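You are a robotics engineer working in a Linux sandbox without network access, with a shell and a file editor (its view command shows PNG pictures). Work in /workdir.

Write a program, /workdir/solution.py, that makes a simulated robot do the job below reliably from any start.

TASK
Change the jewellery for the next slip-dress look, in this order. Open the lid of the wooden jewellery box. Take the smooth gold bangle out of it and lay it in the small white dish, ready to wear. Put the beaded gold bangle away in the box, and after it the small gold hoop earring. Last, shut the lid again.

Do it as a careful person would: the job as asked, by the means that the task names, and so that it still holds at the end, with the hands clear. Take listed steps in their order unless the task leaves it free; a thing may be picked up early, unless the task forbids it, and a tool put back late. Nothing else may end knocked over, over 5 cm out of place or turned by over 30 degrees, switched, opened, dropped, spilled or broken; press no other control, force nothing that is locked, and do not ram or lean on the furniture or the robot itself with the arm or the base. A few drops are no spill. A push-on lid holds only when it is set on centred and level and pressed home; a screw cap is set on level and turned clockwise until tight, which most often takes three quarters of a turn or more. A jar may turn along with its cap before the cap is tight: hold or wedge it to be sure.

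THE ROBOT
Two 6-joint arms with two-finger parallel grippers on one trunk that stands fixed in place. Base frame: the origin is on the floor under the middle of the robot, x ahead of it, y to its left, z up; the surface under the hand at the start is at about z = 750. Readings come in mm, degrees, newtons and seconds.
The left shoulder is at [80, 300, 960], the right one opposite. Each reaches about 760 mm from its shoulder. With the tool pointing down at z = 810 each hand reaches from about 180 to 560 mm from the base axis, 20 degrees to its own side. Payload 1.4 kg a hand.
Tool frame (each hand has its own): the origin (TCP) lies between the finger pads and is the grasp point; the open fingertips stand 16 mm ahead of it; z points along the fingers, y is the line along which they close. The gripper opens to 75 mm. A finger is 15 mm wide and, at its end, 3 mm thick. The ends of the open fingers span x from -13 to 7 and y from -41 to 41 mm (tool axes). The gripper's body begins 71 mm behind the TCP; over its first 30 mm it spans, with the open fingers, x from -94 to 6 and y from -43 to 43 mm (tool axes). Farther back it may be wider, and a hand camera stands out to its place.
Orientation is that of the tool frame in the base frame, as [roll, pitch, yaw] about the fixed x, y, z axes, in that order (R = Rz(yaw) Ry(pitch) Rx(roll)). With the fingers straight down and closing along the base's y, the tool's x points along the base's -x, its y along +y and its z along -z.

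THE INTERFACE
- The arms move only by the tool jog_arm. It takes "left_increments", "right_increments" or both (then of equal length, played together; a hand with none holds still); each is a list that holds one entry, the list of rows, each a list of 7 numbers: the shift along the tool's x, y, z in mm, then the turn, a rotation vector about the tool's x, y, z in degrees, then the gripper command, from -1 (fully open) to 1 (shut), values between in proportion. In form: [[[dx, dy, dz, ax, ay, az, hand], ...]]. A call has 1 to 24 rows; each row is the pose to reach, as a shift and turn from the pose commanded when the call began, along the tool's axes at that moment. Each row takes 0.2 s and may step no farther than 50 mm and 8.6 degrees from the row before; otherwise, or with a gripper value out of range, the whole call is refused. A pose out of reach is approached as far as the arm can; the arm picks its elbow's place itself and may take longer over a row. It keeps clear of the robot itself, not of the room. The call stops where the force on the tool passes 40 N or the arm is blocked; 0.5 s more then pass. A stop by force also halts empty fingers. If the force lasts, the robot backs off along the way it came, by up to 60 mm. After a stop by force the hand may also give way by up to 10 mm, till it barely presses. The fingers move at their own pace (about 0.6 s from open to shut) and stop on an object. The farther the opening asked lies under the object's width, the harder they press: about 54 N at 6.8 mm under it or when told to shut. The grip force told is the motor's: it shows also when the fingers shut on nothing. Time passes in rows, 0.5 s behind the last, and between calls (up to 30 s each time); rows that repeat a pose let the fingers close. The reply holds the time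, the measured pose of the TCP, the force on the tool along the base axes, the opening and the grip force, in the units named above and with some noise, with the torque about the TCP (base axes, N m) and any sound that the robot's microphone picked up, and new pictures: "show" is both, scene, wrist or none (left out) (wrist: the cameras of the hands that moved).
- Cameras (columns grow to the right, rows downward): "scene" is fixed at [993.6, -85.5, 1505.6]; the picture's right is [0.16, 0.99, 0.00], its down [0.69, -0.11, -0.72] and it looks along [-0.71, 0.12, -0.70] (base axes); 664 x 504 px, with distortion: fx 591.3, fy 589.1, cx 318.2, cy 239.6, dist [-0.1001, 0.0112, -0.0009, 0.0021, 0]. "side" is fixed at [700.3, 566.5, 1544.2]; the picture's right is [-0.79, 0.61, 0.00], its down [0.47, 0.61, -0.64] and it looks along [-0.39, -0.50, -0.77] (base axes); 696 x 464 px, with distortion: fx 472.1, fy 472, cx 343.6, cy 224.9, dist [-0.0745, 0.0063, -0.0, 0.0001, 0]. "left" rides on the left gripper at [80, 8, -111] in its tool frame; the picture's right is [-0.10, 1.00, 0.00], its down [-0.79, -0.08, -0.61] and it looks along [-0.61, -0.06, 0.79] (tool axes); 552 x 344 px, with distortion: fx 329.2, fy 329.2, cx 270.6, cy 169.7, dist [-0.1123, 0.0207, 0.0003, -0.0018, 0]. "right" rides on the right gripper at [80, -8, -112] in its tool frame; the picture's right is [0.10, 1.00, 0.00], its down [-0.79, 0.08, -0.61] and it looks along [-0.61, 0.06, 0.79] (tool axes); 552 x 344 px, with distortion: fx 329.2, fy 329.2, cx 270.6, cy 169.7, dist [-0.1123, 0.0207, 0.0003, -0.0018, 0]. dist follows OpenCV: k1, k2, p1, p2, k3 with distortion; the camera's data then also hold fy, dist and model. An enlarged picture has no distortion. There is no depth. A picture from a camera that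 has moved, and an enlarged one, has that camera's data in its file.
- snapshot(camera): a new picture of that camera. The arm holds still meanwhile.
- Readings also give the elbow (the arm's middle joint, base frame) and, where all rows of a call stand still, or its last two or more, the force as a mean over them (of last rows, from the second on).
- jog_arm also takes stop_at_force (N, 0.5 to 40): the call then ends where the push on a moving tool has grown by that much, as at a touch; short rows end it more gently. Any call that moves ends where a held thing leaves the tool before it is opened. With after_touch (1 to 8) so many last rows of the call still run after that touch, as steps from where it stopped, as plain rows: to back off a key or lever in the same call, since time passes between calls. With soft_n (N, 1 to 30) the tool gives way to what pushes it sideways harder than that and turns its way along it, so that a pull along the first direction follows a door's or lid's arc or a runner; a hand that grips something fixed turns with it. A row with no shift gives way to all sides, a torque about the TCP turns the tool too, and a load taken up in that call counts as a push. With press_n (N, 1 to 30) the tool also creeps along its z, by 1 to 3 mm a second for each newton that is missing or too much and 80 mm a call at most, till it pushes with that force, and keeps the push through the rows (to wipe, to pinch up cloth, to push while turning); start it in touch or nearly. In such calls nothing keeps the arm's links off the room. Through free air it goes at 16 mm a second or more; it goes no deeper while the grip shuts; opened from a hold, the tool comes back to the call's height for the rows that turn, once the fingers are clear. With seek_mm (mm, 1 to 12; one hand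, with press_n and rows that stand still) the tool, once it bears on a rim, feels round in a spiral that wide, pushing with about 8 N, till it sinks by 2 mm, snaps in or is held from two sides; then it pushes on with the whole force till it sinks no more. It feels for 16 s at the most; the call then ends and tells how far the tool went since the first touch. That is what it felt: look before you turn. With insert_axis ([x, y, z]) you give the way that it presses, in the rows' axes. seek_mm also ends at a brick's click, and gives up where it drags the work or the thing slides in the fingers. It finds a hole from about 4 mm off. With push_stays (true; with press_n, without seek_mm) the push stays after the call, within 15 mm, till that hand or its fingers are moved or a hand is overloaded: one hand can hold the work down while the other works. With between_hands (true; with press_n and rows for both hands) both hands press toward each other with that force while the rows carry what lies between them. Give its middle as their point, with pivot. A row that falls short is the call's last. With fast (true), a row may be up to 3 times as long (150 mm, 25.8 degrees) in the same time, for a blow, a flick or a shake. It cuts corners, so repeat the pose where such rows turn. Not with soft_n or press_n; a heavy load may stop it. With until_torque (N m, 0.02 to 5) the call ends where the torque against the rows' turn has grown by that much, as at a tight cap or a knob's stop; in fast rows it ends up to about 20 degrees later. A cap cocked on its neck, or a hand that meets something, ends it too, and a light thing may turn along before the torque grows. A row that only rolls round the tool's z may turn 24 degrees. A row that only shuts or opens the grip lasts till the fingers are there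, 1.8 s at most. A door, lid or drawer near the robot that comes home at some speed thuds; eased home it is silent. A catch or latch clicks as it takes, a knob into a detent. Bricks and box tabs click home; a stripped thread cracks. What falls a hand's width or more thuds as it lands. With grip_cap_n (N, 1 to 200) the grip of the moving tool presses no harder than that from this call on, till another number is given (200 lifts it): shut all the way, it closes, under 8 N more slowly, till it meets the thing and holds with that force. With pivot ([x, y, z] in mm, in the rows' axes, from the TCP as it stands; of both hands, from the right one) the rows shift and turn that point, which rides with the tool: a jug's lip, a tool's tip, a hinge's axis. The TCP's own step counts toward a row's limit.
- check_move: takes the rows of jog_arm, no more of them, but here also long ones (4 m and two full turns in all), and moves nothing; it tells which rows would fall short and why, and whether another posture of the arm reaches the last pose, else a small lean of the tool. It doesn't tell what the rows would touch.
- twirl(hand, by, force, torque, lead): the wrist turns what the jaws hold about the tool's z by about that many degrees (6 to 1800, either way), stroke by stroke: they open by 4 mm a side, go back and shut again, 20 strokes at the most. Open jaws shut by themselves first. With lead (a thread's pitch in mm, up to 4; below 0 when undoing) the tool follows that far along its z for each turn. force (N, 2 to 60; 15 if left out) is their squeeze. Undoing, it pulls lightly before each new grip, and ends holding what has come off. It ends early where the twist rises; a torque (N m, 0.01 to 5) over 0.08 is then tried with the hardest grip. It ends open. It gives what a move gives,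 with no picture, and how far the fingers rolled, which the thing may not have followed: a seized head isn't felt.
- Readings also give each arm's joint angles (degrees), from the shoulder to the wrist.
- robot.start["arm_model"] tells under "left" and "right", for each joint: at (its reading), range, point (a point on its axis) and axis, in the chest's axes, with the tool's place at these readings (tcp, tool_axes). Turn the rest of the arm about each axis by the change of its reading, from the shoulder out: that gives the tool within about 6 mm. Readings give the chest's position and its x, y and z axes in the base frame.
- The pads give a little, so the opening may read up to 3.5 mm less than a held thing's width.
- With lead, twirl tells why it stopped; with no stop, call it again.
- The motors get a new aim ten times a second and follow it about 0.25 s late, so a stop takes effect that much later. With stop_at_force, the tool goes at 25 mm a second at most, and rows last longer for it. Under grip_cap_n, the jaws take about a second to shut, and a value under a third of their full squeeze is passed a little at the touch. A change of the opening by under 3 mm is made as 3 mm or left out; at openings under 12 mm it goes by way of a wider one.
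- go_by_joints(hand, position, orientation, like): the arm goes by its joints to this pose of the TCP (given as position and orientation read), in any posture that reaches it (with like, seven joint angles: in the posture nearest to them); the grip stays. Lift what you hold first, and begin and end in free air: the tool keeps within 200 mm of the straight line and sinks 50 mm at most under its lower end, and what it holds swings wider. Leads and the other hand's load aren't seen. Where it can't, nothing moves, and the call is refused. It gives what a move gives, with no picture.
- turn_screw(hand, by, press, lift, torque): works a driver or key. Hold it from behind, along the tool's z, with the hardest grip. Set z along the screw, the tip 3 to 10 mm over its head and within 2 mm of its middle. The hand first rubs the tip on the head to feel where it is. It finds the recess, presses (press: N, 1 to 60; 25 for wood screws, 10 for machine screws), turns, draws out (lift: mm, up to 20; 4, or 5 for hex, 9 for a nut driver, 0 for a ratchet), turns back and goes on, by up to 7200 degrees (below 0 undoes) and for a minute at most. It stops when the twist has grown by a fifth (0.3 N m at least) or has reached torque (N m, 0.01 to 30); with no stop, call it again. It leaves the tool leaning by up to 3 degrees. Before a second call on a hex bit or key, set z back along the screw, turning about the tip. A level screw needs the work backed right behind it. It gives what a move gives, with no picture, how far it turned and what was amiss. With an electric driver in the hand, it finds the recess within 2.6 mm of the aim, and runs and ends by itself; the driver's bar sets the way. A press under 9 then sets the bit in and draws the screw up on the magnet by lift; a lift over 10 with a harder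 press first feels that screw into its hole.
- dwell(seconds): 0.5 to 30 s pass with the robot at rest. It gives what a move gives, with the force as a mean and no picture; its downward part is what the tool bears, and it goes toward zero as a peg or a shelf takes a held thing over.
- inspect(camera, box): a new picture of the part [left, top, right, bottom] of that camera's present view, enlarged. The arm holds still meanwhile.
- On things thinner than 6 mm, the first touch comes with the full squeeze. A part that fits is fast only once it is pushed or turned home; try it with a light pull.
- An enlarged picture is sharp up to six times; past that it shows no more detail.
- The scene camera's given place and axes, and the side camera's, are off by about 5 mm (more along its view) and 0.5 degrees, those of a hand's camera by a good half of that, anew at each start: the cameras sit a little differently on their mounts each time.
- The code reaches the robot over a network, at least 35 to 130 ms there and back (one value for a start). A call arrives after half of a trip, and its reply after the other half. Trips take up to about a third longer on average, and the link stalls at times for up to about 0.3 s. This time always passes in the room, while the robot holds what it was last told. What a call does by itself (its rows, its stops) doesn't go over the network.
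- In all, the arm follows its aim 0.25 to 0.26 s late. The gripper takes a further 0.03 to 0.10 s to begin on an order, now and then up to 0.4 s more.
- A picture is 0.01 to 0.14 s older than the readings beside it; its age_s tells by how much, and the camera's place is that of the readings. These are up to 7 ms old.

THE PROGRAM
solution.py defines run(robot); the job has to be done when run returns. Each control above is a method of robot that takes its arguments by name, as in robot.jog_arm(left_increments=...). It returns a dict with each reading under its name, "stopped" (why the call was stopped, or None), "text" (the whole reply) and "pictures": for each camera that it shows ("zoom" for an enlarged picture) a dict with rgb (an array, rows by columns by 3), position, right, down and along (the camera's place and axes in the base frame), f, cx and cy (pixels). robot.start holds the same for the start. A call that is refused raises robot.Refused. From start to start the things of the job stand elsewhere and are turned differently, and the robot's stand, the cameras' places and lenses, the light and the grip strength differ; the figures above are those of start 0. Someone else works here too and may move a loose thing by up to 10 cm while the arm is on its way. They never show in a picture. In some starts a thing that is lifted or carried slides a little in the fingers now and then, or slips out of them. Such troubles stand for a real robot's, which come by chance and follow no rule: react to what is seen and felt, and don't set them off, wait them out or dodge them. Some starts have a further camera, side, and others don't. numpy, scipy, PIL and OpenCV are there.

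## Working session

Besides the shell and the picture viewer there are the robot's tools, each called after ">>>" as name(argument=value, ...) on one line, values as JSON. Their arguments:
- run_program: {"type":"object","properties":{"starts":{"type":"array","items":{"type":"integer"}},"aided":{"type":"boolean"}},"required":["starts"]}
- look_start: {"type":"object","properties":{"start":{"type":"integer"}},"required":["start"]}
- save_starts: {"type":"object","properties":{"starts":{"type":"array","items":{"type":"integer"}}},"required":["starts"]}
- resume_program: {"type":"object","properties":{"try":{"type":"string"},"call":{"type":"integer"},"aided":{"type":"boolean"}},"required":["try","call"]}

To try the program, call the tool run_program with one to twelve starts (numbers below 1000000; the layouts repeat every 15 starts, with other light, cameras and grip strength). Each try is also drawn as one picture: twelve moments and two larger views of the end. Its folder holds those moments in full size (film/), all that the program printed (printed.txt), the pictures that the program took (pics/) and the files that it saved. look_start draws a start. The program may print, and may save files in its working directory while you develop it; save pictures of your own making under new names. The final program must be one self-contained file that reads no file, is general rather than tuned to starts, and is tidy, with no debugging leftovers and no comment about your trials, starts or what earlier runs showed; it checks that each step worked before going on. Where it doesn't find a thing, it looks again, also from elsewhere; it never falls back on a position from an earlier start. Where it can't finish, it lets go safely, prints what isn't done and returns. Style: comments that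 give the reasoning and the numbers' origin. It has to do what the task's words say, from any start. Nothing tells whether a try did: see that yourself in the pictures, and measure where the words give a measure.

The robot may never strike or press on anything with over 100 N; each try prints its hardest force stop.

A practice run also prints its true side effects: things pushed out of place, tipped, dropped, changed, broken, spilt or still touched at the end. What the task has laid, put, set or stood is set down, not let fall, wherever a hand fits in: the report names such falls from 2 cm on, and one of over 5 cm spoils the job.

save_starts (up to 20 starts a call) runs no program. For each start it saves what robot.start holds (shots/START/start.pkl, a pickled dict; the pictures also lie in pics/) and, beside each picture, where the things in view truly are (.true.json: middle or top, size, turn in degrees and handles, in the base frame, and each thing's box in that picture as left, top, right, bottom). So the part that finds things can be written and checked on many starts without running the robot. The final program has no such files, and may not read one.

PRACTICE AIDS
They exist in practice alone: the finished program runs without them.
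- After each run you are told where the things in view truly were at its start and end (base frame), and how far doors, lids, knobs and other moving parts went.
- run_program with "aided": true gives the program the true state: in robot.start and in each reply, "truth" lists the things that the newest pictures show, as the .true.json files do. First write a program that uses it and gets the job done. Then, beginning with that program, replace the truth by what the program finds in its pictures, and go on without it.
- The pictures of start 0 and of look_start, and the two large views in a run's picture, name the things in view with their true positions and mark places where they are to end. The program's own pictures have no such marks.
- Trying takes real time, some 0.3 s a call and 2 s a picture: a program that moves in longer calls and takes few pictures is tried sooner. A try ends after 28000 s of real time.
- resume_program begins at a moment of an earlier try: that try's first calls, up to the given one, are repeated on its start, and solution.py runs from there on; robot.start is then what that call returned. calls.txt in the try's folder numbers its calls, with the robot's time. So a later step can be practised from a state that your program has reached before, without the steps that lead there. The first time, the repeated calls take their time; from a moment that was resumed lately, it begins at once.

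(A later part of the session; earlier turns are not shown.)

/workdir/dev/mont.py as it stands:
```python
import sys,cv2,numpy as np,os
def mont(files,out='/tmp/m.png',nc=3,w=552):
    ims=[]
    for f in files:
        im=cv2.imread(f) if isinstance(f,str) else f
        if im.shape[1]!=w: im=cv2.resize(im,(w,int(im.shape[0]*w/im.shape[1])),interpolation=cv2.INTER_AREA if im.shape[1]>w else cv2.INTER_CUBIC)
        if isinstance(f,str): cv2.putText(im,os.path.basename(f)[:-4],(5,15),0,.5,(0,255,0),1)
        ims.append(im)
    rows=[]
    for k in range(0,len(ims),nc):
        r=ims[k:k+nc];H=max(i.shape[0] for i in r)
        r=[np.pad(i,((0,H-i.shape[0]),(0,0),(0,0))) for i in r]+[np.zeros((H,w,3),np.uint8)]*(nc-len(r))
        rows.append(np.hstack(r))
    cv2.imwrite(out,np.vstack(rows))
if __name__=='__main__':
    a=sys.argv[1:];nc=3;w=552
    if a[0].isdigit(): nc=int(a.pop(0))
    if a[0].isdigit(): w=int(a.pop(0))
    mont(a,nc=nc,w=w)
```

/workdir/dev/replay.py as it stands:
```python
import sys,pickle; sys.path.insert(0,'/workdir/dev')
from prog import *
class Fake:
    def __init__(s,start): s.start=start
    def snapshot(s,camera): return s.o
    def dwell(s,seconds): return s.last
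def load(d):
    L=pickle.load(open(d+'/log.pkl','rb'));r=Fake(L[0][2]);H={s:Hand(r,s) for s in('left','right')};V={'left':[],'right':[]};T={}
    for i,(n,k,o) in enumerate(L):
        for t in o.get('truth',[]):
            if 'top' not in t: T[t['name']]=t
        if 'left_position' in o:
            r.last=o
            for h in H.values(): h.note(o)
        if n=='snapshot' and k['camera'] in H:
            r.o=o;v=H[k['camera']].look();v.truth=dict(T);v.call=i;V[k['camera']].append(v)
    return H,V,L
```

>>> run_program(starts=[45000,46501,48004,49512,51013,52502,54008,55507,57010,58514,60003,61511], aided=false)

```text
start 45000: the program ran to its end; ended at 272 s after 172 calls; force stops 0; side effects: none; picture: runs/045_start45000/film.png
truly, at the start (base frame, mm): jewellery box lid middle [479.0, -60.0, 804.0], turned to -0.0 degrees (shut 0.0, open 105.0); trinket dish top [350.0, 90.0, 754.0], turned -174.0 degrees; beaded bangle middle [414.0, 343.0, 755.0], turned -42.0 degrees; hoop earring middle [511.0, -277.0, 752.0], turned -162.0 degrees; notebook cover middle [440.0, -423.0, 757.0], turned to 0.0 degrees (shut 178.0, open 0.0); trinket dish middle [350.0, 90.0, 759.0], turned -174.0 degrees; green pen middle [463.0, -514.0, 763.0], turned -1.0 degrees; ribbon marker middle [305.0, -496.0, 733.0]; jewellery box middle [480.0, -60.0, 775.0], turned 0.0 degrees; open notebook middle [440.0, -575.0, 755.0], turned 0.0 degrees; scented candle middle [718.0, 297.0, 806.0], turned -40.0 degrees; soft leather tie belt middle [757.0, -362.0, 768.0], its own corners [[744.0, -378.0, 779.0], [769.0, -347.0, 776.0], [762.0, -343.0, 754.0], [737.0, -373.0, 754.0]], 8% lying open; scented candle middle [762.0, 392.0, 806.0], turned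 0.0 degrees; round tray middle [775.0, 338.0, 757.0], turned 0.0 degrees; spiral notepad middle [713.0, 84.0, 754.0], turned -55.0 degrees; scented candle middle [815.0, 318.0, 800.0], turned -75.0 degrees
truly, at the end (base frame, mm): jewellery box lid middle [478.0, -59.0, 804.0], turned to -0.0 degrees (shut 0.0, open 105.0); plain bangle middle [350.0, 90.0, 759.0], turned -57.0 degrees; trinket dish top [350.0, 90.0, 754.0], turned -174.0 degrees; beaded bangle middle [473.0, -37.0, 761.0], turned -53.0 degrees; jewellery box top [479.0, -59.0, 756.0], turned 2.0 degrees; hoop earring middle [471.0, -103.0, 758.0], turned -80.0 degrees; notebook cover middle [440.0, -423.0, 757.0], turned to 0.0 degrees (shut 178.0, open 0.0); trinket dish middle [350.0, 90.0, 759.0], turned -174.0 degrees; ribbon marker middle [305.0, -496.0, 733.0]; green pen middle [463.0, -514.0, 763.0], turned -1.0 degrees; jewellery box middle [479.0, -59.0, 775.0], turned 2.0 degrees; open notebook middle [440.0, -575.0, 755.0], turned 0.0 degrees; scented candle middle [718.0, 297.0, 806.0], turned -40.0 degrees
truly, parts that move: jewellery box lid turns from 0 (shut) to 105 (open) degrees: -0 at the start, -0 to 105 on the way, -0 at the end; notebook cover turns from 178 (shut) to 0 (open) degrees: 0 at the start, 0 to 0 on the way, 0 at the end

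start 46501: the program ran to its end; ended at 280 s after 171 calls; force stops 0; side effects: none; picture: runs/045_start46501/film.png
truly, at the start (base frame, mm): jewellery box lid middle [479.0, -60.0, 804.0], turned to -0.0 degrees (shut 0.0, open 105.0); trinket dish top [393.0, 125.0, 754.0], turned 92.0 degrees; beaded bangle middle [519.0, 329.0, 755.0], turned -58.0 degrees; hoop earring middle [446.0, -227.0, 752.0], turned 173.0 degrees; notebook cover middle [440.0, -423.0, 757.0], turned to 0.0 degrees (shut 178.0, open 0.0); trinket dish middle [393.0, 125.0, 759.0], turned 92.0 degrees; green pen middle [463.0, -514.0, 763.0], turned -1.0 degrees; ribbon marker middle [305.0, -496.0, 733.0]; jewellery box middle [480.0, -60.0, 775.0], turned 0.0 degrees; open notebook middle [440.0, -575.0, 755.0], turned 0.0 degrees; scented candle middle [718.0, 297.0, 806.0], turned -40.0 degrees; soft leather tie belt middle [757.0, -362.0, 768.0], its own corners [[744.0, -378.0, 779.0], [769.0, -347.0, 776.0], [762.0, -343.0, 754.0], [737.0, -373.0, 754.0]], 8% lying open; scented candle middle [762.0, 392.0, 806.0], turned 0.0 degrees; round tray middle [775.0, 338.0, 757.0], turned 0.0 degrees; spiral notepad middle [713.0, 84.0, 754.0], turned -55.0 degrees; scented candle middle [815.0, 318.0, 800.0], turned -75.0 degrees
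truly, at the end (base frame, mm): jewellery box lid middle [475.0, -60.0, 804.0], turned to -0.0 degrees (shut 0.0, open 105.0); plain bangle middle [390.0, 129.0, 759.0], turned -49.0 degrees; trinket dish top [393.0, 125.0, 754.0], turned 92.0 degrees; beaded bangle middle [467.0, -37.0, 761.0], turned -76.0 degrees; jewellery box top [476.0, -60.0, 756.0], turned 0.0 degrees; hoop earring middle [475.0, -96.0, 758.0], turned -110.0 degrees; notebook cover middle [440.0, -423.0, 757.0], turned to 0.0 degrees (shut 178.0, open 0.0); trinket dish middle [393.0, 125.0, 759.0], turned 92.0 degrees; ribbon marker middle [305.0, -496.0, 733.0]; green pen middle [463.0, -514.0, 763.0], turned -1.0 degrees; jewellery box middle [476.0, -60.0, 775.0], turned 0.0 degrees; open notebook middle [440.0, -575.0, 755.0], turned 0.0 degrees; scented candle middle [718.0, 297.0, 806.0], turned -40.0 degrees; soft leather tie belt middle [757.0, -362.0, 768.0], its own corners [[744.0, -378.0, 779.0], [769.0, -347.0, 776.0], [762.0, -343.0, 754.0], [737.0, -373.0, 754.0]], 8% lying open
truly, parts that move: jewellery box lid turns from 0 (shut) to 105 (open) degrees: -0 at the start, -0 to 105 on the way, -0 at the end; notebook cover turns from 178 (shut) to 0 (open) degrees: 0 at the start, 0 to 0 on the way, 0 at the end

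start 48004: the program ran to its end; ended at 190 s after 121 calls; force stops 0; side effects: none; picture: runs/045_start48004/film.png
truly, at the start (base frame, mm): jewellery box lid middle [479.0, -60.0, 804.0], turned to -0.0 degrees (shut 0.0, open 105.0); trinket dish top [484.0, 102.0, 754.0], turned 93.0 degrees; beaded bangle middle [451.0, 235.0, 755.0], turned -16.0 degrees; hoop earring middle [375.0, -238.0, 752.0], turned -23.0 degrees; notebook cover middle [440.0, -423.0, 757.0], turned to 0.0 degrees (shut 178.0, open 0.0); green pen middle [463.0, -514.0, 763.0], turned -1.0 degrees; trinket dish middle [484.0, 102.0, 759.0], turned 93.0 degrees; ribbon marker middle [305.0, -496.0, 733.0]; jewellery box middle [480.0, -60.0, 775.0], turned 0.0 degrees; open notebook middle [440.0, -575.0, 755.0], turned 0.0 degrees; scented candle middle [718.0, 297.0, 806.0], turned -40.0 degrees; soft leather tie belt middle [757.0, -362.0, 768.0], its own corners [[744.0, -378.0, 779.0], [769.0, -347.0, 776.0], [762.0, -343.0, 754.0], [737.0, -373.0, 754.0]], 8% lying open; scented candle middle [762.0, 392.0, 806.0], turned 0.0 degrees; round tray middle [775.0, 338.0, 757.0], turned 0.0 degrees; spiral notepad middle [713.0, 84.0, 754.0], turned -55.0 degrees; scented candle middle [815.0, 318.0, 800.0], turned -75.0 degrees
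truly, at the end (base frame, mm): jewellery box lid middle [565.0, -56.0, 858.0], turned to 105.0 degrees (shut 0.0, open 105.0); plain bangle middle [486.0, -58.0, 759.0], turned 1.0 degrees; trinket dish top [484.0, 102.0, 754.0], turned 93.0 degrees; beaded bangle middle [451.0, 235.0, 755.0], turned -16.0 degrees; jewellery box top [486.0, -58.0, 756.0], turned 1.0 degrees; hoop earring middle [375.0, -238.0, 752.0], turned -23.0 degrees; notebook cover middle [440.0, -423.0, 757.0], turned to 0.0 degrees (shut 178.0, open 0.0); ribbon marker middle [305.0, -496.0, 733.0]; green pen middle [463.0, -514.0, 763.0], turned -1.0 degrees; trinket dish middle [484.0, 102.0, 759.0], turned 93.0 degrees; jewellery box middle [486.0, -58.0, 775.0], turned 1.0 degrees; open notebook middle [440.0, -575.0, 755.0], turned 0.0 degrees; scented candle middle [718.0, 297.0, 806.0], turned -40.0 degrees; scented candle middle [762.0, 392.0, 806.0], turned 0.0 degrees
truly, parts that move: jewellery box lid turns from 0 (shut) to 105 (open) degrees: -0 at the start, -0 to 105 on the way, 105 at the end; notebook cover turns from 178 (shut) to 0 (open) degrees: 0 at the start, 0 to 0 on the way, 0 at the end
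Not done, as the dish is nowhere to be seen: lay the smooth bangle in the dish; put the beaded bangle in the box; put the earring in the box; check the bangles; shut the lid.

start 49512: the program ran to its end; ended at 300 s after 187 calls; force stops 0; side effects: none; picture: runs/045_start49512/film.png
truly, at the start (base frame, mm): jewellery box lid middle [479.0, -60.0, 804.0], turned to -0.0 degrees (shut 0.0, open 105.0); trinket dish top [406.0, 127.0, 754.0], turned -164.0 degrees; beaded bangle middle [553.0, 257.0, 755.0], turned 127.0 degrees; hoop earring middle [498.0, -226.0, 752.0], turned -21.0 degrees; notebook cover middle [440.0, -423.0, 757.0], turned to 0.0 degrees (shut 178.0, open 0.0); trinket dish middle [406.0, 127.0, 759.0], turned -164.0 degrees; green pen middle [463.0, -514.0, 763.0], turned -1.0 degrees; ribbon marker middle [305.0, -496.0, 733.0]; jewellery box middle [480.0, -60.0, 775.0], turned 0.0 degrees; open notebook middle [440.0, -575.0, 755.0], turned 0.0 degrees; scented candle middle [718.0, 297.0, 806.0], turned -40.0 degrees; soft leather tie belt middle [757.0, -362.0, 768.0], its own corners [[744.0, -378.0, 779.0], [769.0, -347.0, 776.0], [762.0, -343.0, 754.0], [737.0, -373.0, 754.0]], 8% lying open; scented candle middle [762.0, 392.0, 806.0], turned 0.0 degrees; round tray middle [775.0, 338.0, 757.0], turned 0.0 degrees; spiral notepad middle [713.0, 84.0, 754.0], turned -55.0 degrees; scented candle middle [815.0, 318.0, 800.0], turned -75.0 degrees
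truly, at the end (base frame, mm): jewellery box lid middle [478.0, -56.0, 804.0], turned to -0.0 degrees (shut 0.0, open 105.0); plain bangle middle [406.0, 132.0, 759.0], turned -47.0 degrees; trinket dish top [407.0, 129.0, 754.0], turned -164.0 degrees; beaded bangle middle [471.0, -34.0, 761.0], turned 106.0 degrees; jewellery box top [479.0, -56.0, 756.0], turned 1.0 degrees; hoop earring middle [470.0, -102.0, 758.0], turned 89.0 degrees; notebook cover middle [440.0, -423.0, 757.0], turned to 0.0 degrees (shut 178.0, open 0.0); trinket dish middle [407.0, 129.0, 759.0], turned -164.0 degrees; ribbon marker middle [305.0, -496.0, 733.0]; green pen middle [463.0, -514.0, 763.0], turned -1.0 degrees; jewellery box middle [479.0, -56.0, 775.0], turned 1.0 degrees; open notebook middle [440.0, -575.0, 755.0], turned 0.0 degrees; scented candle middle [718.0, 297.0, 806.0], turned -40.0 degrees; soft leather tie belt middle [757.0, -362.0, 768.0], its own corners [[744.0, -378.0, 779.0], [769.0, -347.0, 776.0], [762.0, -343.0, 754.0], [737.0, -373.0, 754.0]], 8% lying open
truly, parts that move: jewellery box lid turns from 0 (shut) to 105 (open) degrees: -0 at the start, -0 to 105 on the way, -0 at the end; notebook cover turns from 178 (shut) to 0 (open) degrees: 0 at the start, 0 to 0 on the way, 0 at the end

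start 51013: the program ran to its end; ended at 280 s after 172 calls; force stops 0; side effects: none; picture: runs/045_start51013/film.png
truly, at the start (base frame, mm): jewellery box lid middle [479.0, -60.0, 804.0], turned to -0.0 degrees (shut 0.0, open 105.0); trinket dish top [513.0, 130.0, 754.0], turned 6.0 degrees; beaded bangle middle [341.0, 330.0, 755.0], turned -20.0 degrees; hoop earring middle [597.0, -218.0, 752.0], turned -63.0 degrees; notebook cover middle [440.0, -423.0, 757.0], turned to 0.0 degrees (shut 178.0, open 0.0); trinket dish middle [513.0, 130.0, 759.0], turned 6.0 degrees; green pen middle [463.0, -514.0, 763.0], turned -1.0 degrees; ribbon marker middle [305.0, -496.0, 733.0]; jewellery box middle [480.0, -60.0, 775.0], turned 0.0 degrees; open notebook middle [440.0, -575.0, 755.0], turned 0.0 degrees; scented candle middle [718.0, 297.0, 806.0], turned -40.0 degrees; soft leather tie belt middle [757.0, -362.0, 768.0], its own corners [[744.0, -378.0, 779.0], [769.0, -347.0, 776.0], [762.0, -343.0, 754.0], [737.0, -373.0, 754.0]], 8% lying open; scented candle middle [762.0, 392.0, 806.0], turned 0.0 degrees; round tray middle [775.0, 338.0, 757.0], turned 0.0 degrees; spiral notepad middle [713.0, 84.0, 754.0], turned -55.0 degrees; scented candle middle [815.0, 318.0, 800.0], turned -75.0 degrees
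truly, at the end (base frame, mm): jewellery box lid middle [479.0, -58.0, 804.0], turned to -0.0 degrees (shut 0.0, open 105.0); plain bangle middle [509.0, 132.0, 759.0], turned 2.0 degrees; trinket dish top [513.0, 130.0, 754.0], turned 6.0 degrees; beaded bangle middle [473.0, -36.0, 761.0], turned -32.0 degrees; jewellery box top [480.0, -58.0, 756.0], turned 0.0 degrees; hoop earring middle [471.0, -100.0, 758.0], turned -77.0 degrees; notebook cover middle [440.0, -423.0, 757.0], turned to 0.0 degrees (shut 178.0, open 0.0); ribbon marker middle [305.0, -496.0, 733.0]; trinket dish middle [513.0, 130.0, 759.0], turned 6.0 degrees; green pen middle [463.0, -514.0, 763.0], turned -1.0 degrees; jewellery box middle [480.0, -58.0, 775.0], turned 0.0 degrees; open notebook middle [440.0, -575.0, 755.0], turned 0.0 degrees; scented candle middle [718.0, 297.0, 806.0], turned -40.0 degrees
truly, parts that move: jewellery box lid turns from 0 (shut) to 105 (open) degrees: -0 at the start, -0 to 105 on the way, -0 at the end; notebook cover turns from 178 (shut) to 0 (open) degrees: 0 at the start, 0 to 0 on the way, 0 at the end

start 52502: the program ran to its end; ended at 273 s after 173 calls; force stops 0; side effects: none; picture: runs/045_start52502/film.png
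truly, at the start (base frame, mm): jewellery box lid middle [429.0, -110.0, 804.0], turned to -0.0 degrees (shut 0.0, open 105.0); trinket dish top [329.0, 82.0, 754.0], turned -177.0 degrees; beaded bangle middle [343.0, 245.0, 755.0], turned 122.0 degrees; hoop earring middle [282.0, -322.0, 752.0], turned 89.0 degrees; notebook cover middle [390.0, -473.0, 757.0], turned to 0.0 degrees (shut 178.0, open 0.0); jewellery box middle [430.0, -110.0, 775.0], turned 0.0 degrees; trinket dish middle [329.0, 82.0, 759.0], turned -177.0 degrees; scented candle middle [668.0, 247.0, 806.0], turned -40.0 degrees; green pen middle [413.0, -564.0, 763.0], turned -1.0 degrees; ribbon marker middle [255.0, -546.0, 733.0]; scented candle middle [712.0, 342.0, 806.0], turned 0.0 degrees; open notebook middle [390.0, -625.0, 755.0], turned 0.0 degrees; soft leather tie belt middle [707.0, -412.0, 768.0], its own corners [[694.0, -428.0, 779.0], [719.0, -397.0, 776.0], [712.0, -393.0, 754.0], [687.0, -423.0, 754.0]], 8% lying open; round tray middle [725.0, 288.0, 757.0], turned 0.0 degrees; scented candle middle [765.0, 268.0, 800.0], turned -75.0 degrees; spiral notepad middle [663.0, 34.0, 754.0], turned -55.0 degrees
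truly, at the end (base frame, mm): jewellery box lid middle [433.0, -109.0, 804.0], turned to -0.0 degrees (shut 0.0, open 105.0); plain bangle middle [326.0, 85.0, 759.0], turned -56.0 degrees; trinket dish top [329.0, 82.0, 754.0], turned -177.0 degrees; beaded bangle middle [430.0, -87.0, 761.0], turned 130.0 degrees; jewellery box top [434.0, -109.0, 756.0], turned 2.0 degrees; hoop earring middle [436.0, -150.0, 758.0], turned -161.0 degrees; notebook cover middle [390.0, -473.0, 757.0], turned to 0.0 degrees (shut 178.0, open 0.0); jewellery box middle [434.0, -109.0, 775.0], turned 2.0 degrees; trinket dish middle [329.0, 82.0, 759.0], turned -177.0 degrees; green pen middle [413.0, -564.0, 763.0], turned -1.0 degrees; ribbon marker middle [255.0, -546.0, 733.0]; open notebook middle [390.0, -625.0, 755.0], turned 0.0 degrees; scented candle middle [668.0, 247.0, 806.0], turned -40.0 degrees; scented candle middle [712.0, 342.0, 806.0], turned 0.0 degrees; soft leather tie belt middle [707.0, -412.0, 768.0], its own corners [[694.0, -428.0, 779.0], [719.0, -397.0, 776.0], [712.0, -393.0, 754.0], [687.0, -423.0, 754.0]], 8% lying open; round tray middle [725.0, 288.0, 757.0], turned 0.0 degrees
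truly, parts that move: jewellery box lid turns from 0 (shut) to 105 (open) degrees: -0 at the start, -0 to 105 on the way, -0 at the end; notebook cover turns from 178 (shut) to 0 (open) degrees: 0 at the start, 0 to 0 on the way, 0 at the end

start 54008: the program ran to its end; ended at 272 s after 171 calls; force stops 0; side effects: none; picture: runs/045_start54008/film.png
truly, at the start (base frame, mm): jewellery box lid middle [479.0, -10.0, 804.0], turned to -0.0 degrees (shut 0.0, open 105.0); trinket dish top [407.0, 155.0, 754.0], turned -149.0 degrees; beaded bangle middle [565.0, 342.0, 755.0], turned -55.0 degrees; hoop earring middle [589.0, -186.0, 752.0], turned 22.0 degrees; notebook cover middle [440.0, -373.0, 757.0], turned to 0.0 degrees (shut 178.0, open 0.0); trinket dish middle [407.0, 155.0, 759.0], turned -149.0 degrees; green pen middle [463.0, -464.0, 763.0], turned -1.0 degrees; ribbon marker middle [305.0, -446.0, 733.0]; open notebook middle [440.0, -525.0, 755.0], turned 0.0 degrees; jewellery box middle [480.0, -10.0, 775.0], turned 0.0 degrees; scented candle middle [718.0, 347.0, 806.0], turned -40.0 degrees; soft leather tie belt middle [757.0, -312.0, 768.0], its own corners [[744.0, -328.0, 779.0], [769.0, -297.0, 776.0], [762.0, -293.0, 754.0], [737.0, -323.0, 754.0]], 8% lying open; spiral notepad middle [713.0, 134.0, 754.0], turned -55.0 degrees; scented candle middle [762.0, 442.0, 806.0], turned 0.0 degrees; round tray middle [775.0, 388.0, 757.0], turned 0.0 degrees; scented candle middle [815.0, 368.0, 800.0], turned -75.0 degrees
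truly, at the end (base frame, mm): jewellery box lid middle [475.0, -11.0, 804.0], turned to -0.0 degrees (shut 0.0, open 105.0); plain bangle middle [407.0, 151.0, 758.0], turned 0.0 degrees; trinket dish top [407.0, 152.0, 754.0], turned -149.0 degrees; beaded bangle middle [471.0, 11.0, 761.0], turned -70.0 degrees; jewellery box top [476.0, -11.0, 756.0], turned 1.0 degrees; hoop earring middle [462.0, -53.0, 758.0], turned -3.0 degrees; notebook cover middle [440.0, -373.0, 757.0], turned to 0.0 degrees (shut 178.0, open 0.0); trinket dish middle [407.0, 152.0, 759.0], turned -149.0 degrees; ribbon marker middle [305.0, -446.0, 733.0]; green pen middle [463.0, -464.0, 763.0], turned -1.0 degrees; open notebook middle [440.0, -525.0, 755.0], turned 0.0 degrees; jewellery box middle [476.0, -11.0, 775.0], turned 1.0 degrees; scented candle middle [718.0, 347.0, 806.0], turned -40.0 degrees; soft leather tie belt middle [757.0, -312.0, 768.0], its own corners [[744.0, -328.0, 779.0], [769.0, -297.0, 776.0], [762.0, -293.0, 754.0], [737.0, -323.0, 754.0]], 8% lying open
truly, parts that move: jewellery box lid turns from 0 (shut) to 105 (open) degrees: -0 at the start, -0 to 105 on the way, -0 at the end; notebook cover turns from 178 (shut) to 0 (open) degrees: 0 at the start, 0 to 0 on the way, 0 at the end

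start 55507: the program ran to its end; ended at 325 s after 199 calls; force stops 0; side effects: none; picture: runs/045_start55507/film.png
truly, at the start (base frame, mm): jewellery box lid middle [479.0, -60.0, 804.0], turned to -0.0 degrees (shut 0.0, open 105.0); trinket dish top [522.0, 150.0, 754.0], turned 154.0 degrees; beaded bangle middle [445.0, 343.0, 755.0], turned -54.0 degrees; hoop earring middle [589.0, -160.0, 752.0], turned 29.0 degrees; notebook cover middle [440.0, -423.0, 757.0], turned to 0.0 degrees (shut 178.0, open 0.0); trinket dish middle [522.0, 150.0, 759.0], turned 154.0 degrees; green pen middle [463.0, -514.0, 763.0], turned -1.0 degrees; ribbon marker middle [305.0, -496.0, 733.0]; jewellery box middle [480.0, -60.0, 775.0], turned 0.0 degrees; open notebook middle [440.0, -575.0, 755.0], turned 0.0 degrees; scented candle middle [718.0, 297.0, 806.0], turned -40.0 degrees; soft leather tie belt middle [757.0, -362.0, 768.0], its own corners [[744.0, -378.0, 779.0], [769.0, -347.0, 776.0], [762.0, -343.0, 754.0], [737.0, -373.0, 754.0]], 8% lying open; scented candle middle [762.0, 392.0, 806.0], turned 0.0 degrees; round tray middle [775.0, 338.0, 757.0], turned 0.0 degrees; spiral notepad middle [713.0, 84.0, 754.0], turned -55.0 degrees; scented candle middle [815.0, 318.0, 800.0], turned -75.0 degrees
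truly, at the end (base frame, mm): jewellery box lid middle [478.0, -59.0, 804.0], turned to -0.0 degrees (shut 0.0, open 105.0); plain bangle middle [517.0, 152.0, 759.0], turned -37.0 degrees; trinket dish top [522.0, 152.0, 754.0], turned 154.0 degrees; beaded bangle middle [472.0, -36.0, 761.0], turned -66.0 degrees; jewellery box top [479.0, -59.0, 756.0], turned 1.0 degrees; hoop earring middle [476.0, -100.0, 758.0], turned 89.0 degrees; notebook cover middle [440.0, -423.0, 757.0], turned to 0.0 degrees (shut 178.0, open 0.0); ribbon marker middle [305.0, -496.0, 733.0]; trinket dish middle [522.0, 152.0, 759.0], turned 154.0 degrees; green pen middle [463.0, -514.0, 763.0], turned -1.0 degrees; jewellery box middle [479.0, -59.0, 775.0], turned 1.0 degrees; open notebook middle [440.0, -575.0, 755.0], turned 0.0 degrees; scented candle middle [718.0, 297.0, 806.0], turned -40.0 degrees; scented candle middle [762.0, 392.0, 806.0], turned 0.0 degrees
truly, parts that move: jewellery box lid turns from 0 (shut) to 105 (open) degrees: -0 at the start, -0 to 105 on the way, -0 at the end; notebook cover turns from 178 (shut) to 0 (open) degrees: 0 at the start, 0 to 0 on the way, 0 at the end

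start 57010: the program ran to its end; ended at 274 s after 167 calls; force stops 0; side effects: none; picture: runs/045_start57010/film.png
truly, at the start (base frame, mm): jewellery box lid middle [479.0, -60.0, 804.0], turned to -0.0 degrees (shut 0.0, open 105.0); trinket dish top [472.0, 109.0, 754.0], turned 109.0 degrees; beaded bangle middle [412.0, 374.0, 755.0], turned 0.0 degrees; hoop earring middle [357.0, -187.0, 752.0], turned 148.0 degrees; notebook cover middle [440.0, -423.0, 757.0], turned to 0.0 degrees (shut 178.0, open 0.0); trinket dish middle [472.0, 109.0, 759.0], turned 109.0 degrees; green pen middle [463.0, -514.0, 763.0], turned -1.0 degrees; ribbon marker middle [305.0, -496.0, 733.0]; jewellery box middle [480.0, -60.0, 775.0], turned 0.0 degrees; open notebook middle [440.0, -575.0, 755.0], turned 0.0 degrees; scented candle middle [718.0, 297.0, 806.0], turned -40.0 degrees; soft leather tie belt middle [757.0, -362.0, 768.0], its own corners [[744.0, -378.0, 779.0], [769.0, -347.0, 776.0], [762.0, -343.0, 754.0], [737.0, -373.0, 754.0]], 8% lying open; scented candle middle [762.0, 392.0, 806.0], turned 0.0 degrees; round tray middle [775.0, 338.0, 757.0], turned 0.0 degrees; spiral notepad middle [713.0, 84.0, 754.0], turned -55.0 degrees; scented candle middle [815.0, 318.0, 800.0], turned -75.0 degrees
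truly, at the end (base frame, mm): jewellery box lid middle [474.0, -62.0, 804.0], turned to -0.0 degrees (shut 0.0, open 105.0); plain bangle middle [468.0, 110.0, 759.0], turned -2.0 degrees; trinket dish top [472.0, 109.0, 754.0], turned 109.0 degrees; beaded bangle middle [465.0, -40.0, 761.0], turned -26.0 degrees; jewellery box top [475.0, -62.0, 756.0], turned 1.0 degrees; hoop earring middle [466.0, -107.0, 758.0], turned -129.0 degrees; notebook cover middle [440.0, -423.0, 757.0], turned to 0.0 degrees (shut 178.0, open 0.0); ribbon marker middle [305.0, -496.0, 733.0]; trinket dish middle [472.0, 109.0, 759.0], turned 109.0 degrees; green pen middle [463.0, -514.0, 763.0], turned -1.0 degrees; jewellery box middle [475.0, -62.0, 775.0], turned 1.0 degrees; open notebook middle [440.0, -575.0, 755.0], turned 0.0 degrees; scented candle middle [718.0, 297.0, 806.0], turned -40.0 degrees
truly, parts that move: jewellery box lid turns from 0 (shut) to 105 (open) degrees: -0 at the start, -0 to 105 on the way, -0 at the end; notebook cover turns from 178 (shut) to 0 (open) degrees: 0 at the start, 0 to 0 on the way, 0 at the end

start 58514: the program ran to its end; ended at 262 s after 169 calls; force stops 0; side effects: none; picture: runs/045_start58514/film.png
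truly, at the start (base frame, mm): jewellery box lid middle [429.0, -10.0, 804.0], turned to -0.0 degrees (shut 0.0, open 105.0); trinket dish top [372.0, 140.0, 754.0], turned 4.0 degrees; beaded bangle middle [415.0, 409.0, 755.0], turned -3.0 degrees; hoop earring middle [319.0, -178.0, 752.0], turned -118.0 degrees; notebook cover middle [390.0, -373.0, 757.0], turned to 0.0 degrees (shut 178.0, open 0.0); green pen middle [413.0, -464.0, 763.0], turned -1.0 degrees; trinket dish middle [372.0, 140.0, 759.0], turned 4.0 degrees; open notebook middle [390.0, -525.0, 755.0], turned 0.0 degrees; ribbon marker middle [255.0, -446.0, 733.0]; scented candle middle [668.0, 347.0, 806.0], turned -40.0 degrees; jewellery box middle [430.0, -10.0, 775.0], turned 0.0 degrees; soft leather tie belt middle [707.0, -312.0, 768.0], its own corners [[694.0, -328.0, 779.0], [719.0, -297.0, 776.0], [712.0, -293.0, 754.0], [687.0, -323.0, 754.0]], 8% lying open; spiral notepad middle [663.0, 134.0, 754.0], turned -55.0 degrees; scented candle middle [712.0, 442.0, 806.0], turned 0.0 degrees; round tray middle [725.0, 388.0, 757.0], turned 0.0 degrees; scented candle middle [765.0, 368.0, 800.0], turned -75.0 degrees
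truly, at the end (base frame, mm): jewellery box lid middle [429.0, -9.0, 804.0], turned to -0.0 degrees (shut 0.0, open 105.0); plain bangle middle [373.0, 141.0, 759.0], turned -45.0 degrees; trinket dish top [373.0, 141.0, 754.0], turned 4.0 degrees; beaded bangle middle [423.0, 12.0, 761.0], turned -29.0 degrees; jewellery box top [430.0, -9.0, 756.0], turned 0.0 degrees; hoop earring middle [419.0, -53.0, 758.0], turned -66.0 degrees; notebook cover middle [390.0, -373.0, 757.0], turned to 0.0 degrees (shut 178.0, open 0.0); green pen middle [413.0, -464.0, 763.0], turned -1.0 degrees; trinket dish middle [373.0, 141.0, 759.0], turned 4.0 degrees; ribbon marker middle [255.0, -446.0, 733.0]; open notebook middle [390.0, -525.0, 755.0], turned 0.0 degrees; jewellery box middle [430.0, -9.0, 775.0], turned 0.0 degrees; scented candle middle [668.0, 347.0, 806.0], turned -40.0 degrees; soft leather tie belt middle [707.0, -312.0, 768.0], its own corners [[694.0, -328.0, 779.0], [719.0, -297.0, 776.0], [712.0, -293.0, 754.0], [687.0, -323.0, 754.0]], 8% lying open; spiral notepad middle [663.0, 134.0, 754.0], turned -55.0 degrees; scented candle middle [712.0, 442.0, 806.0], turned 0.0 degrees
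truly, parts that move: jewellery box lid turns from 0 (shut) to 105 (open) degrees: -0 at the start, -0 to 105 on the way, -0 at the end; notebook cover turns from 178 (shut) to 0 (open) degrees: 0 at the start, 0 to 0 on the way, 0 at the end

start 60003: the program ran to its end; ended at 297 s after 189 calls; force stops 0; side effects: none; picture: runs/045_start60003/film.png
truly, at the start (base frame, mm): jewellery box lid middle [479.0, -10.0, 804.0], turned to -0.0 degrees (shut 0.0, open 105.0); trinket dish top [439.0, 145.0, 754.0], turned 4.0 degrees; beaded bangle middle [410.0, 299.0, 755.0], turned 33.0 degrees; hoop earring middle [387.0, -201.0, 752.0], turned -95.0 degrees; notebook cover middle [440.0, -373.0, 757.0], turned to 0.0 degrees (shut 178.0, open 0.0); trinket dish middle [439.0, 145.0, 759.0], turned 4.0 degrees; green pen middle [463.0, -464.0, 763.0], turned -1.0 degrees; ribbon marker middle [305.0, -446.0, 733.0]; open notebook middle [440.0, -525.0, 755.0], turned 0.0 degrees; jewellery box middle [480.0, -10.0, 775.0], turned 0.0 degrees; scented candle middle [718.0, 347.0, 806.0], turned -40.0 degrees; spiral notepad middle [713.0, 134.0, 754.0], turned -55.0 degrees; scented candle middle [762.0, 442.0, 806.0], turned 0.0 degrees; round tray middle [775.0, 388.0, 757.0], turned 0.0 degrees; scented candle middle [815.0, 368.0, 800.0], turned -75.0 degrees
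truly, at the end (base frame, mm): jewellery box lid middle [482.0, -7.0, 804.0], turned to -0.0 degrees (shut 0.0, open 105.0); plain bangle middle [441.0, 151.0, 759.0], turned -42.0 degrees; trinket dish top [441.0, 150.0, 754.0], turned 5.0 degrees; beaded bangle middle [476.0, 15.0, 761.0], turned 19.0 degrees; jewellery box top [483.0, -7.0, 756.0], turned 1.0 degrees; hoop earring middle [472.0, -49.0, 758.0], turned -114.0 degrees; notebook cover middle [440.0, -373.0, 757.0], turned to 0.0 degrees (shut 178.0, open 0.0); ribbon marker middle [305.0, -446.0, 733.0]; trinket dish middle [441.0, 150.0, 759.0], turned 5.0 degrees; green pen middle [463.0, -464.0, 763.0], turned -1.0 degrees; open notebook middle [440.0, -525.0, 755.0], turned 0.0 degrees; jewellery box middle [483.0, -7.0, 775.0], turned 1.0 degrees; scented candle middle [718.0, 347.0, 806.0], turned -40.0 degrees; spiral notepad middle [713.0, 134.0, 754.0], turned -55.0 degrees; soft leather tie belt middle [757.0, -312.0, 768.0], its own corners [[744.0, -328.0, 779.0], [769.0, -297.0, 776.0], [762.0, -293.0, 754.0], [737.0, -323.0, 754.0]], 8% lying open
truly, parts that move: jewellery box lid turns from 0 (shut) to 105 (open) degrees: -0 at the start, -0 to 105 on the way, -0 at the end; notebook cover turns from 178 (shut) to 0 (open) degrees: 0 at the start, 0 to 0 on the way, 0 at the end

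start 61511: the program ran to its end; ended at 279 s after 174 calls; force stops 0; side effects: none; picture: runs/045_start61511/film.png
truly, at the start (base frame, mm): jewellery box lid middle [429.0, -10.0, 804.0], turned to -0.0 degrees (shut 0.0, open 105.0); trinket dish top [314.0, 191.0, 754.0], turned -8.0 degrees; beaded bangle middle [420.0, 398.0, 755.0], turned 91.0 degrees; hoop earring middle [496.0, -159.0, 752.0], turned 110.0 degrees; notebook cover middle [390.0, -373.0, 757.0], turned to 0.0 degrees (shut 178.0, open 0.0); trinket dish middle [314.0, 191.0, 759.0], turned -8.0 degrees; green pen middle [413.0, -464.0, 763.0], turned -1.0 degrees; open notebook middle [390.0, -525.0, 755.0], turned 0.0 degrees; ribbon marker middle [255.0, -446.0, 733.0]; scented candle middle [668.0, 347.0, 806.0], turned -40.0 degrees; jewellery box middle [430.0, -10.0, 775.0], turned 0.0 degrees; soft leather tie belt middle [707.0, -312.0, 768.0], its own corners [[694.0, -328.0, 779.0], [719.0, -297.0, 776.0], [712.0, -293.0, 754.0], [687.0, -323.0, 754.0]], 8% lying open; spiral notepad middle [663.0, 134.0, 754.0], turned -55.0 degrees; scented candle middle [712.0, 442.0, 806.0], turned 0.0 degrees; round tray middle [725.0, 388.0, 757.0], turned 0.0 degrees; scented candle middle [765.0, 368.0, 800.0], turned -75.0 degrees
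truly, at the end (base frame, mm): jewellery box lid middle [432.0, -8.0, 804.0], turned to -0.0 degrees (shut 0.0, open 105.0); plain bangle middle [307.0, 189.0, 759.0], turned -1.0 degrees; trinket dish top [312.0, 187.0, 754.0], turned -9.0 degrees; beaded bangle middle [428.0, 16.0, 761.0], turned 73.0 degrees; jewellery box top [433.0, -8.0, 756.0], turned 1.0 degrees; hoop earring middle [422.0, -54.0, 758.0], turned -155.0 degrees; notebook cover middle [390.0, -373.0, 757.0], turned to 0.0 degrees (shut 178.0, open 0.0); trinket dish middle [312.0, 187.0, 759.0], turned -9.0 degrees; green pen middle [413.0, -464.0, 763.0], turned -1.0 degrees; ribbon marker middle [255.0, -446.0, 733.0]; open notebook middle [390.0, -525.0, 755.0], turned 0.0 degrees; jewellery box middle [433.0, -8.0, 775.0], turned 1.0 degrees; scented candle middle [668.0, 347.0, 806.0], turned -40.0 degrees; soft leather tie belt middle [707.0, -312.0, 768.0], its own corners [[694.0, -328.0, 779.0], [719.0, -297.0, 776.0], [712.0, -293.0, 754.0], [687.0, -323.0, 754.0]], 8% lying open; spiral notepad middle [663.0, 134.0, 754.0], turned -55.0 degrees; scented candle middle [712.0, 442.0, 806.0], turned 0.0 degrees
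truly, parts that move: jewellery box lid turns from 0 (shut) to 105 (open) degrees: -0 at the start, -0 to 105 on the way, -0 at the end; notebook cover turns from 178 (shut) to 0 (open) degrees: 0 at the start, 0 to 0 on the way, 0 at the end
```

```bash
cd /workdir && for d in runs/045_*; do echo "$d: $(cat $d/printed.txt)"; done; ls runs/045_start48004/pics | grep png | tr '\n' ' '; cd runs/045_start48004/pics; python /workdir/dev/mont.py 4 330 $(ls *.png | tail -n 20)
```

```text
runs/045_start45000: 
runs/045_start46501: 
runs/045_start48004: Not done, as the dish is nowhere to be seen: lay the smooth bangle in the dish; put the beaded bangle in the box; put the earring in the box; check the bangles; shut the lid.
runs/045_start49512: 
runs/045_start51013: 
runs/045_start52502: 
runs/045_start54008: 
runs/045_start55507: 
runs/045_start57010: 
runs/045_start58514: 
runs/045_start60003: 
runs/045_start61511: 
000_left.png 000_right.png 000_scene.png 000_side.png 001_scene.png 004_left.png 008_left.png 011_left.png 015_left.png 018_left.png 022_left.png 027_right.png 031_right.png 034_right.png 038_right.png 041_right.png 045_right.png 048_scene.png 051_right.png 054_scene.png 057_left.png 064_right.png 077_right.png 080_scene.png 084_left.png 085_side.png 089_left.png 094_right.png 098_right.png 101_right.png 106_left.png 109_left.png 113_left.png 116_left.png 121_right.png 124_right.png 129_left.png 134_right.png 137_right.png 142_left.png 145_left.png 
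```

View /tmp/m.png

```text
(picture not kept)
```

```bash
cd /workdir && sed -n 300,365p solution.py; sed -n 444,500p solution.py; cat dev/t_dish.py; cat dev/mkdish.py
```

```text
                   options={"initial_simplex": start + np.vstack([np.zeros(3), 12 * np.eye(3)]),
                            "xatol": 0.5, "fatol": 0.002})
    x, y, yaw = fit.x
    return np.array([x, y, (yaw + 90) % 180 - 90]), -fit.fun


# ---------------------------------------------------------------------------------------------
# The jewellery and the dish: outlines of known size, slid over the picture of a plane
# ---------------------------------------------------------------------------------------------

Ring = namedtuple("Ring", "name radius wire")  # radii of the hoop's middle line and of its wire
# Where a thing lies, how well it matches (-1 to 1), how much of it shows, and how it is turned.
# tilt points to the low end of a ring that leans on something, and is as long as its angle.
Find = namedtuple("Find", "at score seen yaw tilt", defaults=[0, 0, 0, np.zeros(3)])
SMOOTH = Ring("smooth bangle", 31.0, 3.0)
BEADED = Ring("beaded bangle", 33.0, 5.0)
EARRING = Ring("earring", 15.8, 2.2)
DISH_AXES, DISH_RIM = np.array([54.0, 46.0]), 17.0
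SPOKES = np.array([heading(a) for a in range(0, 360, 10)])


def ring_points(ring, frame):
    """Points round the outside of a ring that lies in a frame's xy plane."""
    return apply(frame, np.vstack([SPOKES * (ring.radius + ring.wire) + sign * ring.wire * UP
                                   for sign in (-1, 1)]))


def read_at(view, image, points):
    """The image's values at points in the room; NaN where they are out of sight."""
    pixels, eye = view.project(points), view.T[:3, 3]
    values = sample(image, pixels)
    values[~view.inside(pixels) | (sample(view.hidden, pixels) > 0)
           | (first_hit(view.blocks, eye, points - eye, grown=True) < 1)] = np.nan
    return values


def flatten(view, image, plane, half, step):
    """The image as seen on a square grid in a plane."""
    line = np.arange(-half, half + step / 2, step)
    grid = apply(plane, np.stack(np.broadcast_arrays(line[:, None], line, 0), -1))
    blur = 0.4 * step * view.f[0] / np.linalg.norm(plane[:3, 3] - view.T[:3, 3])
    return grid, read_at(view, cv2.GaussianBlur(image, (0, 0), max(blur, 0.6)), grid)


def slide(flat, margin, offsets):
    """For each offset (in grid steps), the values at that offset from every inner grid point."""
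    n = len(flat) - 2 * margin
    return np.array([flat[i:i + n, j:j + n]
                     for i, j in np.round(offsets[:, :2]).astype(int) + margin])


def best_place(grid, margin, votes, avoid):
    """Votes (-1 to 1, NaN if unseen) of the points of an outline, for each of its places."""
    total, places = np.nansum(votes, 0), grid[margin:-margin, margin:-margin]
    for point in avoid:
        total[np.linalg.norm((places - point)[..., :2], axis=-1) < 20] = -len(votes)
    i, j = np.unravel_index(total.argmax(), total.shape)
    seen = np.isfinite(votes[:, i, j]).sum()
    return places[i, j], total[i, j] / max(seen, 1), seen / len(votes), (i, j)


def match_ring(view, ring, plane, half, step, avoid=()):
    """The best place for a ring within half mm of the plane's origin. Gold has more green over
    blue than the table, the dish or the wood, so the wire must top both of its sides in that."""
    a = view.rgb.astype(np.float32)
    ray = apply(inv(plane), view.T[:3, 3])


def match_dish(view, middle, half, step, avoid=()):
    """The best place and turn for the dish. It is white on pale grey, so only its rim tells:
    outside it is darker or bluer, or, where the wall lies in shade, the rim's crest is brighter
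    than that. Inside it is smooth and nearly colourless."""
    a = view.rgb.astype(np.float32) + 10
    plane = pose([middle[0], middle[1], TABLE + DISH_RIM])
    blur = max(1.2 * step, 1.5 * np.linalg.norm(plane[:3, 3] - view.T[:3, 3]) / view.f[0], 2.0)
    margin = int((DISH_AXES[0] + blur) / step) + 1
    size = (margin + half // step) * step
    grid, light = flatten(view, 100 * np.log(a.mean(-1)), plane, size, step)  # in per cent
    tint = flatten(view, 100 * (a[..., 0] - a[..., 2]) / a.mean(-1), plane, size, step)[1]
    finds = []
    for yaw in range(0, 180, 15):
        R = turn([0, 0, yaw])[:2, :2]
        rim, out = SPOKES[:, :2] * DISH_AXES @ R.T, SPOKES[:, :2] @ R.T
        (deep, wall, crest, outside), (t_deep, t_wall, _, t_outside) = (
            [slide(flat, margin, (rim + d * blur * out) / step) for d in (-2.6, -1.4, -0.4, 1)]
            for flat in (light, tint))
        brighter = np.maximum(wall, crest) - np.minimum(wall, outside)
        rough = 0.5 * np.abs(wall - deep) + np.abs(t_wall - t_deep)
        edge = np.maximum(brighter, 2 * (t_wall - t_outside)) - rough - 2
        votes = edge / (np.abs(edge) + 3)  # 3 per cent: clear of the grain
        votes[np.abs(t_deep) > 22] = -0.5
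        votes[np.minimum(wall, outside) > 100 * np.log(252 + 10)] = np.nan  # burnt out: no telling
        finds.append(Find(*best_place(grid, margin, votes, avoid)[:3], yaw))
    return max(finds, key=lambda find: find.score * find.seen)


def dish_places(view, near, half):
    """The places within half mm of a point where a view shows the dish. A score is about the share
    of the rim that is there, and any pale edge may supply a third. An overexposed picture shows
    little more, just the arc along the dish's shadow: that counts only where it is expected."""
    avoid = []
    for reach, of_seen, of_all in [(30, 0.7, 0.3), (half, 0.52, 0.47), (half, 0.52, 0.47)]:
        find = match_dish(view, match_dish(view, near, reach, 3.0, avoid).at, 6, 0.6, avoid)
        if find.score > of_seen and find.score * find.seen > of_all:
            avoid.append(find.at)
            yield find


def is_bare(view, spot, radius, table):
    """Whether a disc is all in sight, free of edges, and of the colour that the table has round a
    point known to be on it. Shadows are soft, and change the brightness more than the tint."""
    a = 100 * np.log(cv2.GaussianBlur(view.rgb, (0, 0), 1.2).astype(np.float32) + 20)  # per cent
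    disc = np.multiply.outer(np.linspace(0.1, 1, 10), SPOKES)
    here, usual = (np.array([read_at(view, a[..., k], at + size * disc) for k in range(3)])
                   for at, size in ((spot, radius), (table, 50)))
    if np.isnan(here).any() or np.isnan(usual).all():
        return False
    red, green, blue = np.median(here, (1, 2)) - np.nanmedian(usual, (1, 2))
    return (np.abs(np.diff(here[2], 2, axis=0)).max() < 6
            and abs(blue) < 45 and abs(green - blue) < 4 and abs(red - blue) < 10)


# ---------------------------------------------------------------------------------------------
import sys,glob,pickle; sys.path.insert(0,'/workdir/dev')
from prog import *
import prog
def data(part=0,parts=1):
    for f in sorted(glob.glob('/tmp/dish/*.pkl'))[part::parts]:
        for e in pickle.load(open(f,'rb')): yield e
def two(fn,v,at,half,avoid=()):
    f=fn(v,at,half,3.0,avoid);return fn(v,f.at,6,0.6,avoid)
# collects calibrated hand views that show the dish, with its true place in that arm's frame
import sys; sys.path.insert(0,'/workdir/dev')
from replay import *
import glob,os
os.makedirs('/tmp/dish',exist_ok=True)
for d in sorted(sum([glob.glob('/workdir/runs/'+a+('' if 'start' in a else '*')) for a in sys.argv[1:]],[])):
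    out='/tmp/dish/'+os.path.basename(d)+'.pkl'
    if os.path.exists(out) or not os.path.exists(d+'/log.pkl'): continue
    try: H,V,L=load(d)
    except Exception as e: print(d,'fail',e);continue
    D=[]
    for side,h in H.items():
        vs=V[side]
        if len(vs)<6 or 'jewellery box' not in vs[0].truth: continue
        b=vs[0].truth['jewellery box'];h.state[BOX]=b['centre'][:2]+[0]
        if h.calibrate(vs[:6])<.75: continue
        M=h.box@inv(box_frame(*b['centre'][:2],b['yaw']));a=h.state[2]-b['yaw']
        for v in vs:
            t=v.truth
            if 'trinket dish' not in t: continue
            b=t['jewellery box'];h.state[:4]=np.r_[apply(M,b['centre'])[:2],b['yaw']+a,t['jewellery box lid']['now']];h.place_view(v)
            c=apply(M,t['trinket dish']['centre']);c[2]=TABLE+DISH_RIM;kind='empty';r=None
            if 'plain bangle' in t:
                r=apply(M,t['plain bangle']['centre'])
                if v.opening<14 and np.linalg.norm(r-h.true_pose(v.q,h.state)[:3,3])<70:
                    kind='held'
                    v.ring=np.vstack([ring_points(SMOOTH,pose(r,turn(s))) for s in([0,0,0],)]);h.place_view(v)
                elif apart(r,c)<30: kind='laid'
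            seen=np.isfinite(read_at(v,v.hidden.astype(float),c+SPOKES*48)).mean()
            D.append(dict(run=os.path.basename(d),view=v,c=c,yaw=t['trinket dish']['yaw']+a,kind=kind,r=r,seen=seen,dist=np.linalg.norm(c-v.T[:3,3])))
    for e in D: e['view'].truth=None;e['view'].fit=None
    pickle.dump(D,open(out,'wb'));print(d,len(D),flush=True)
```

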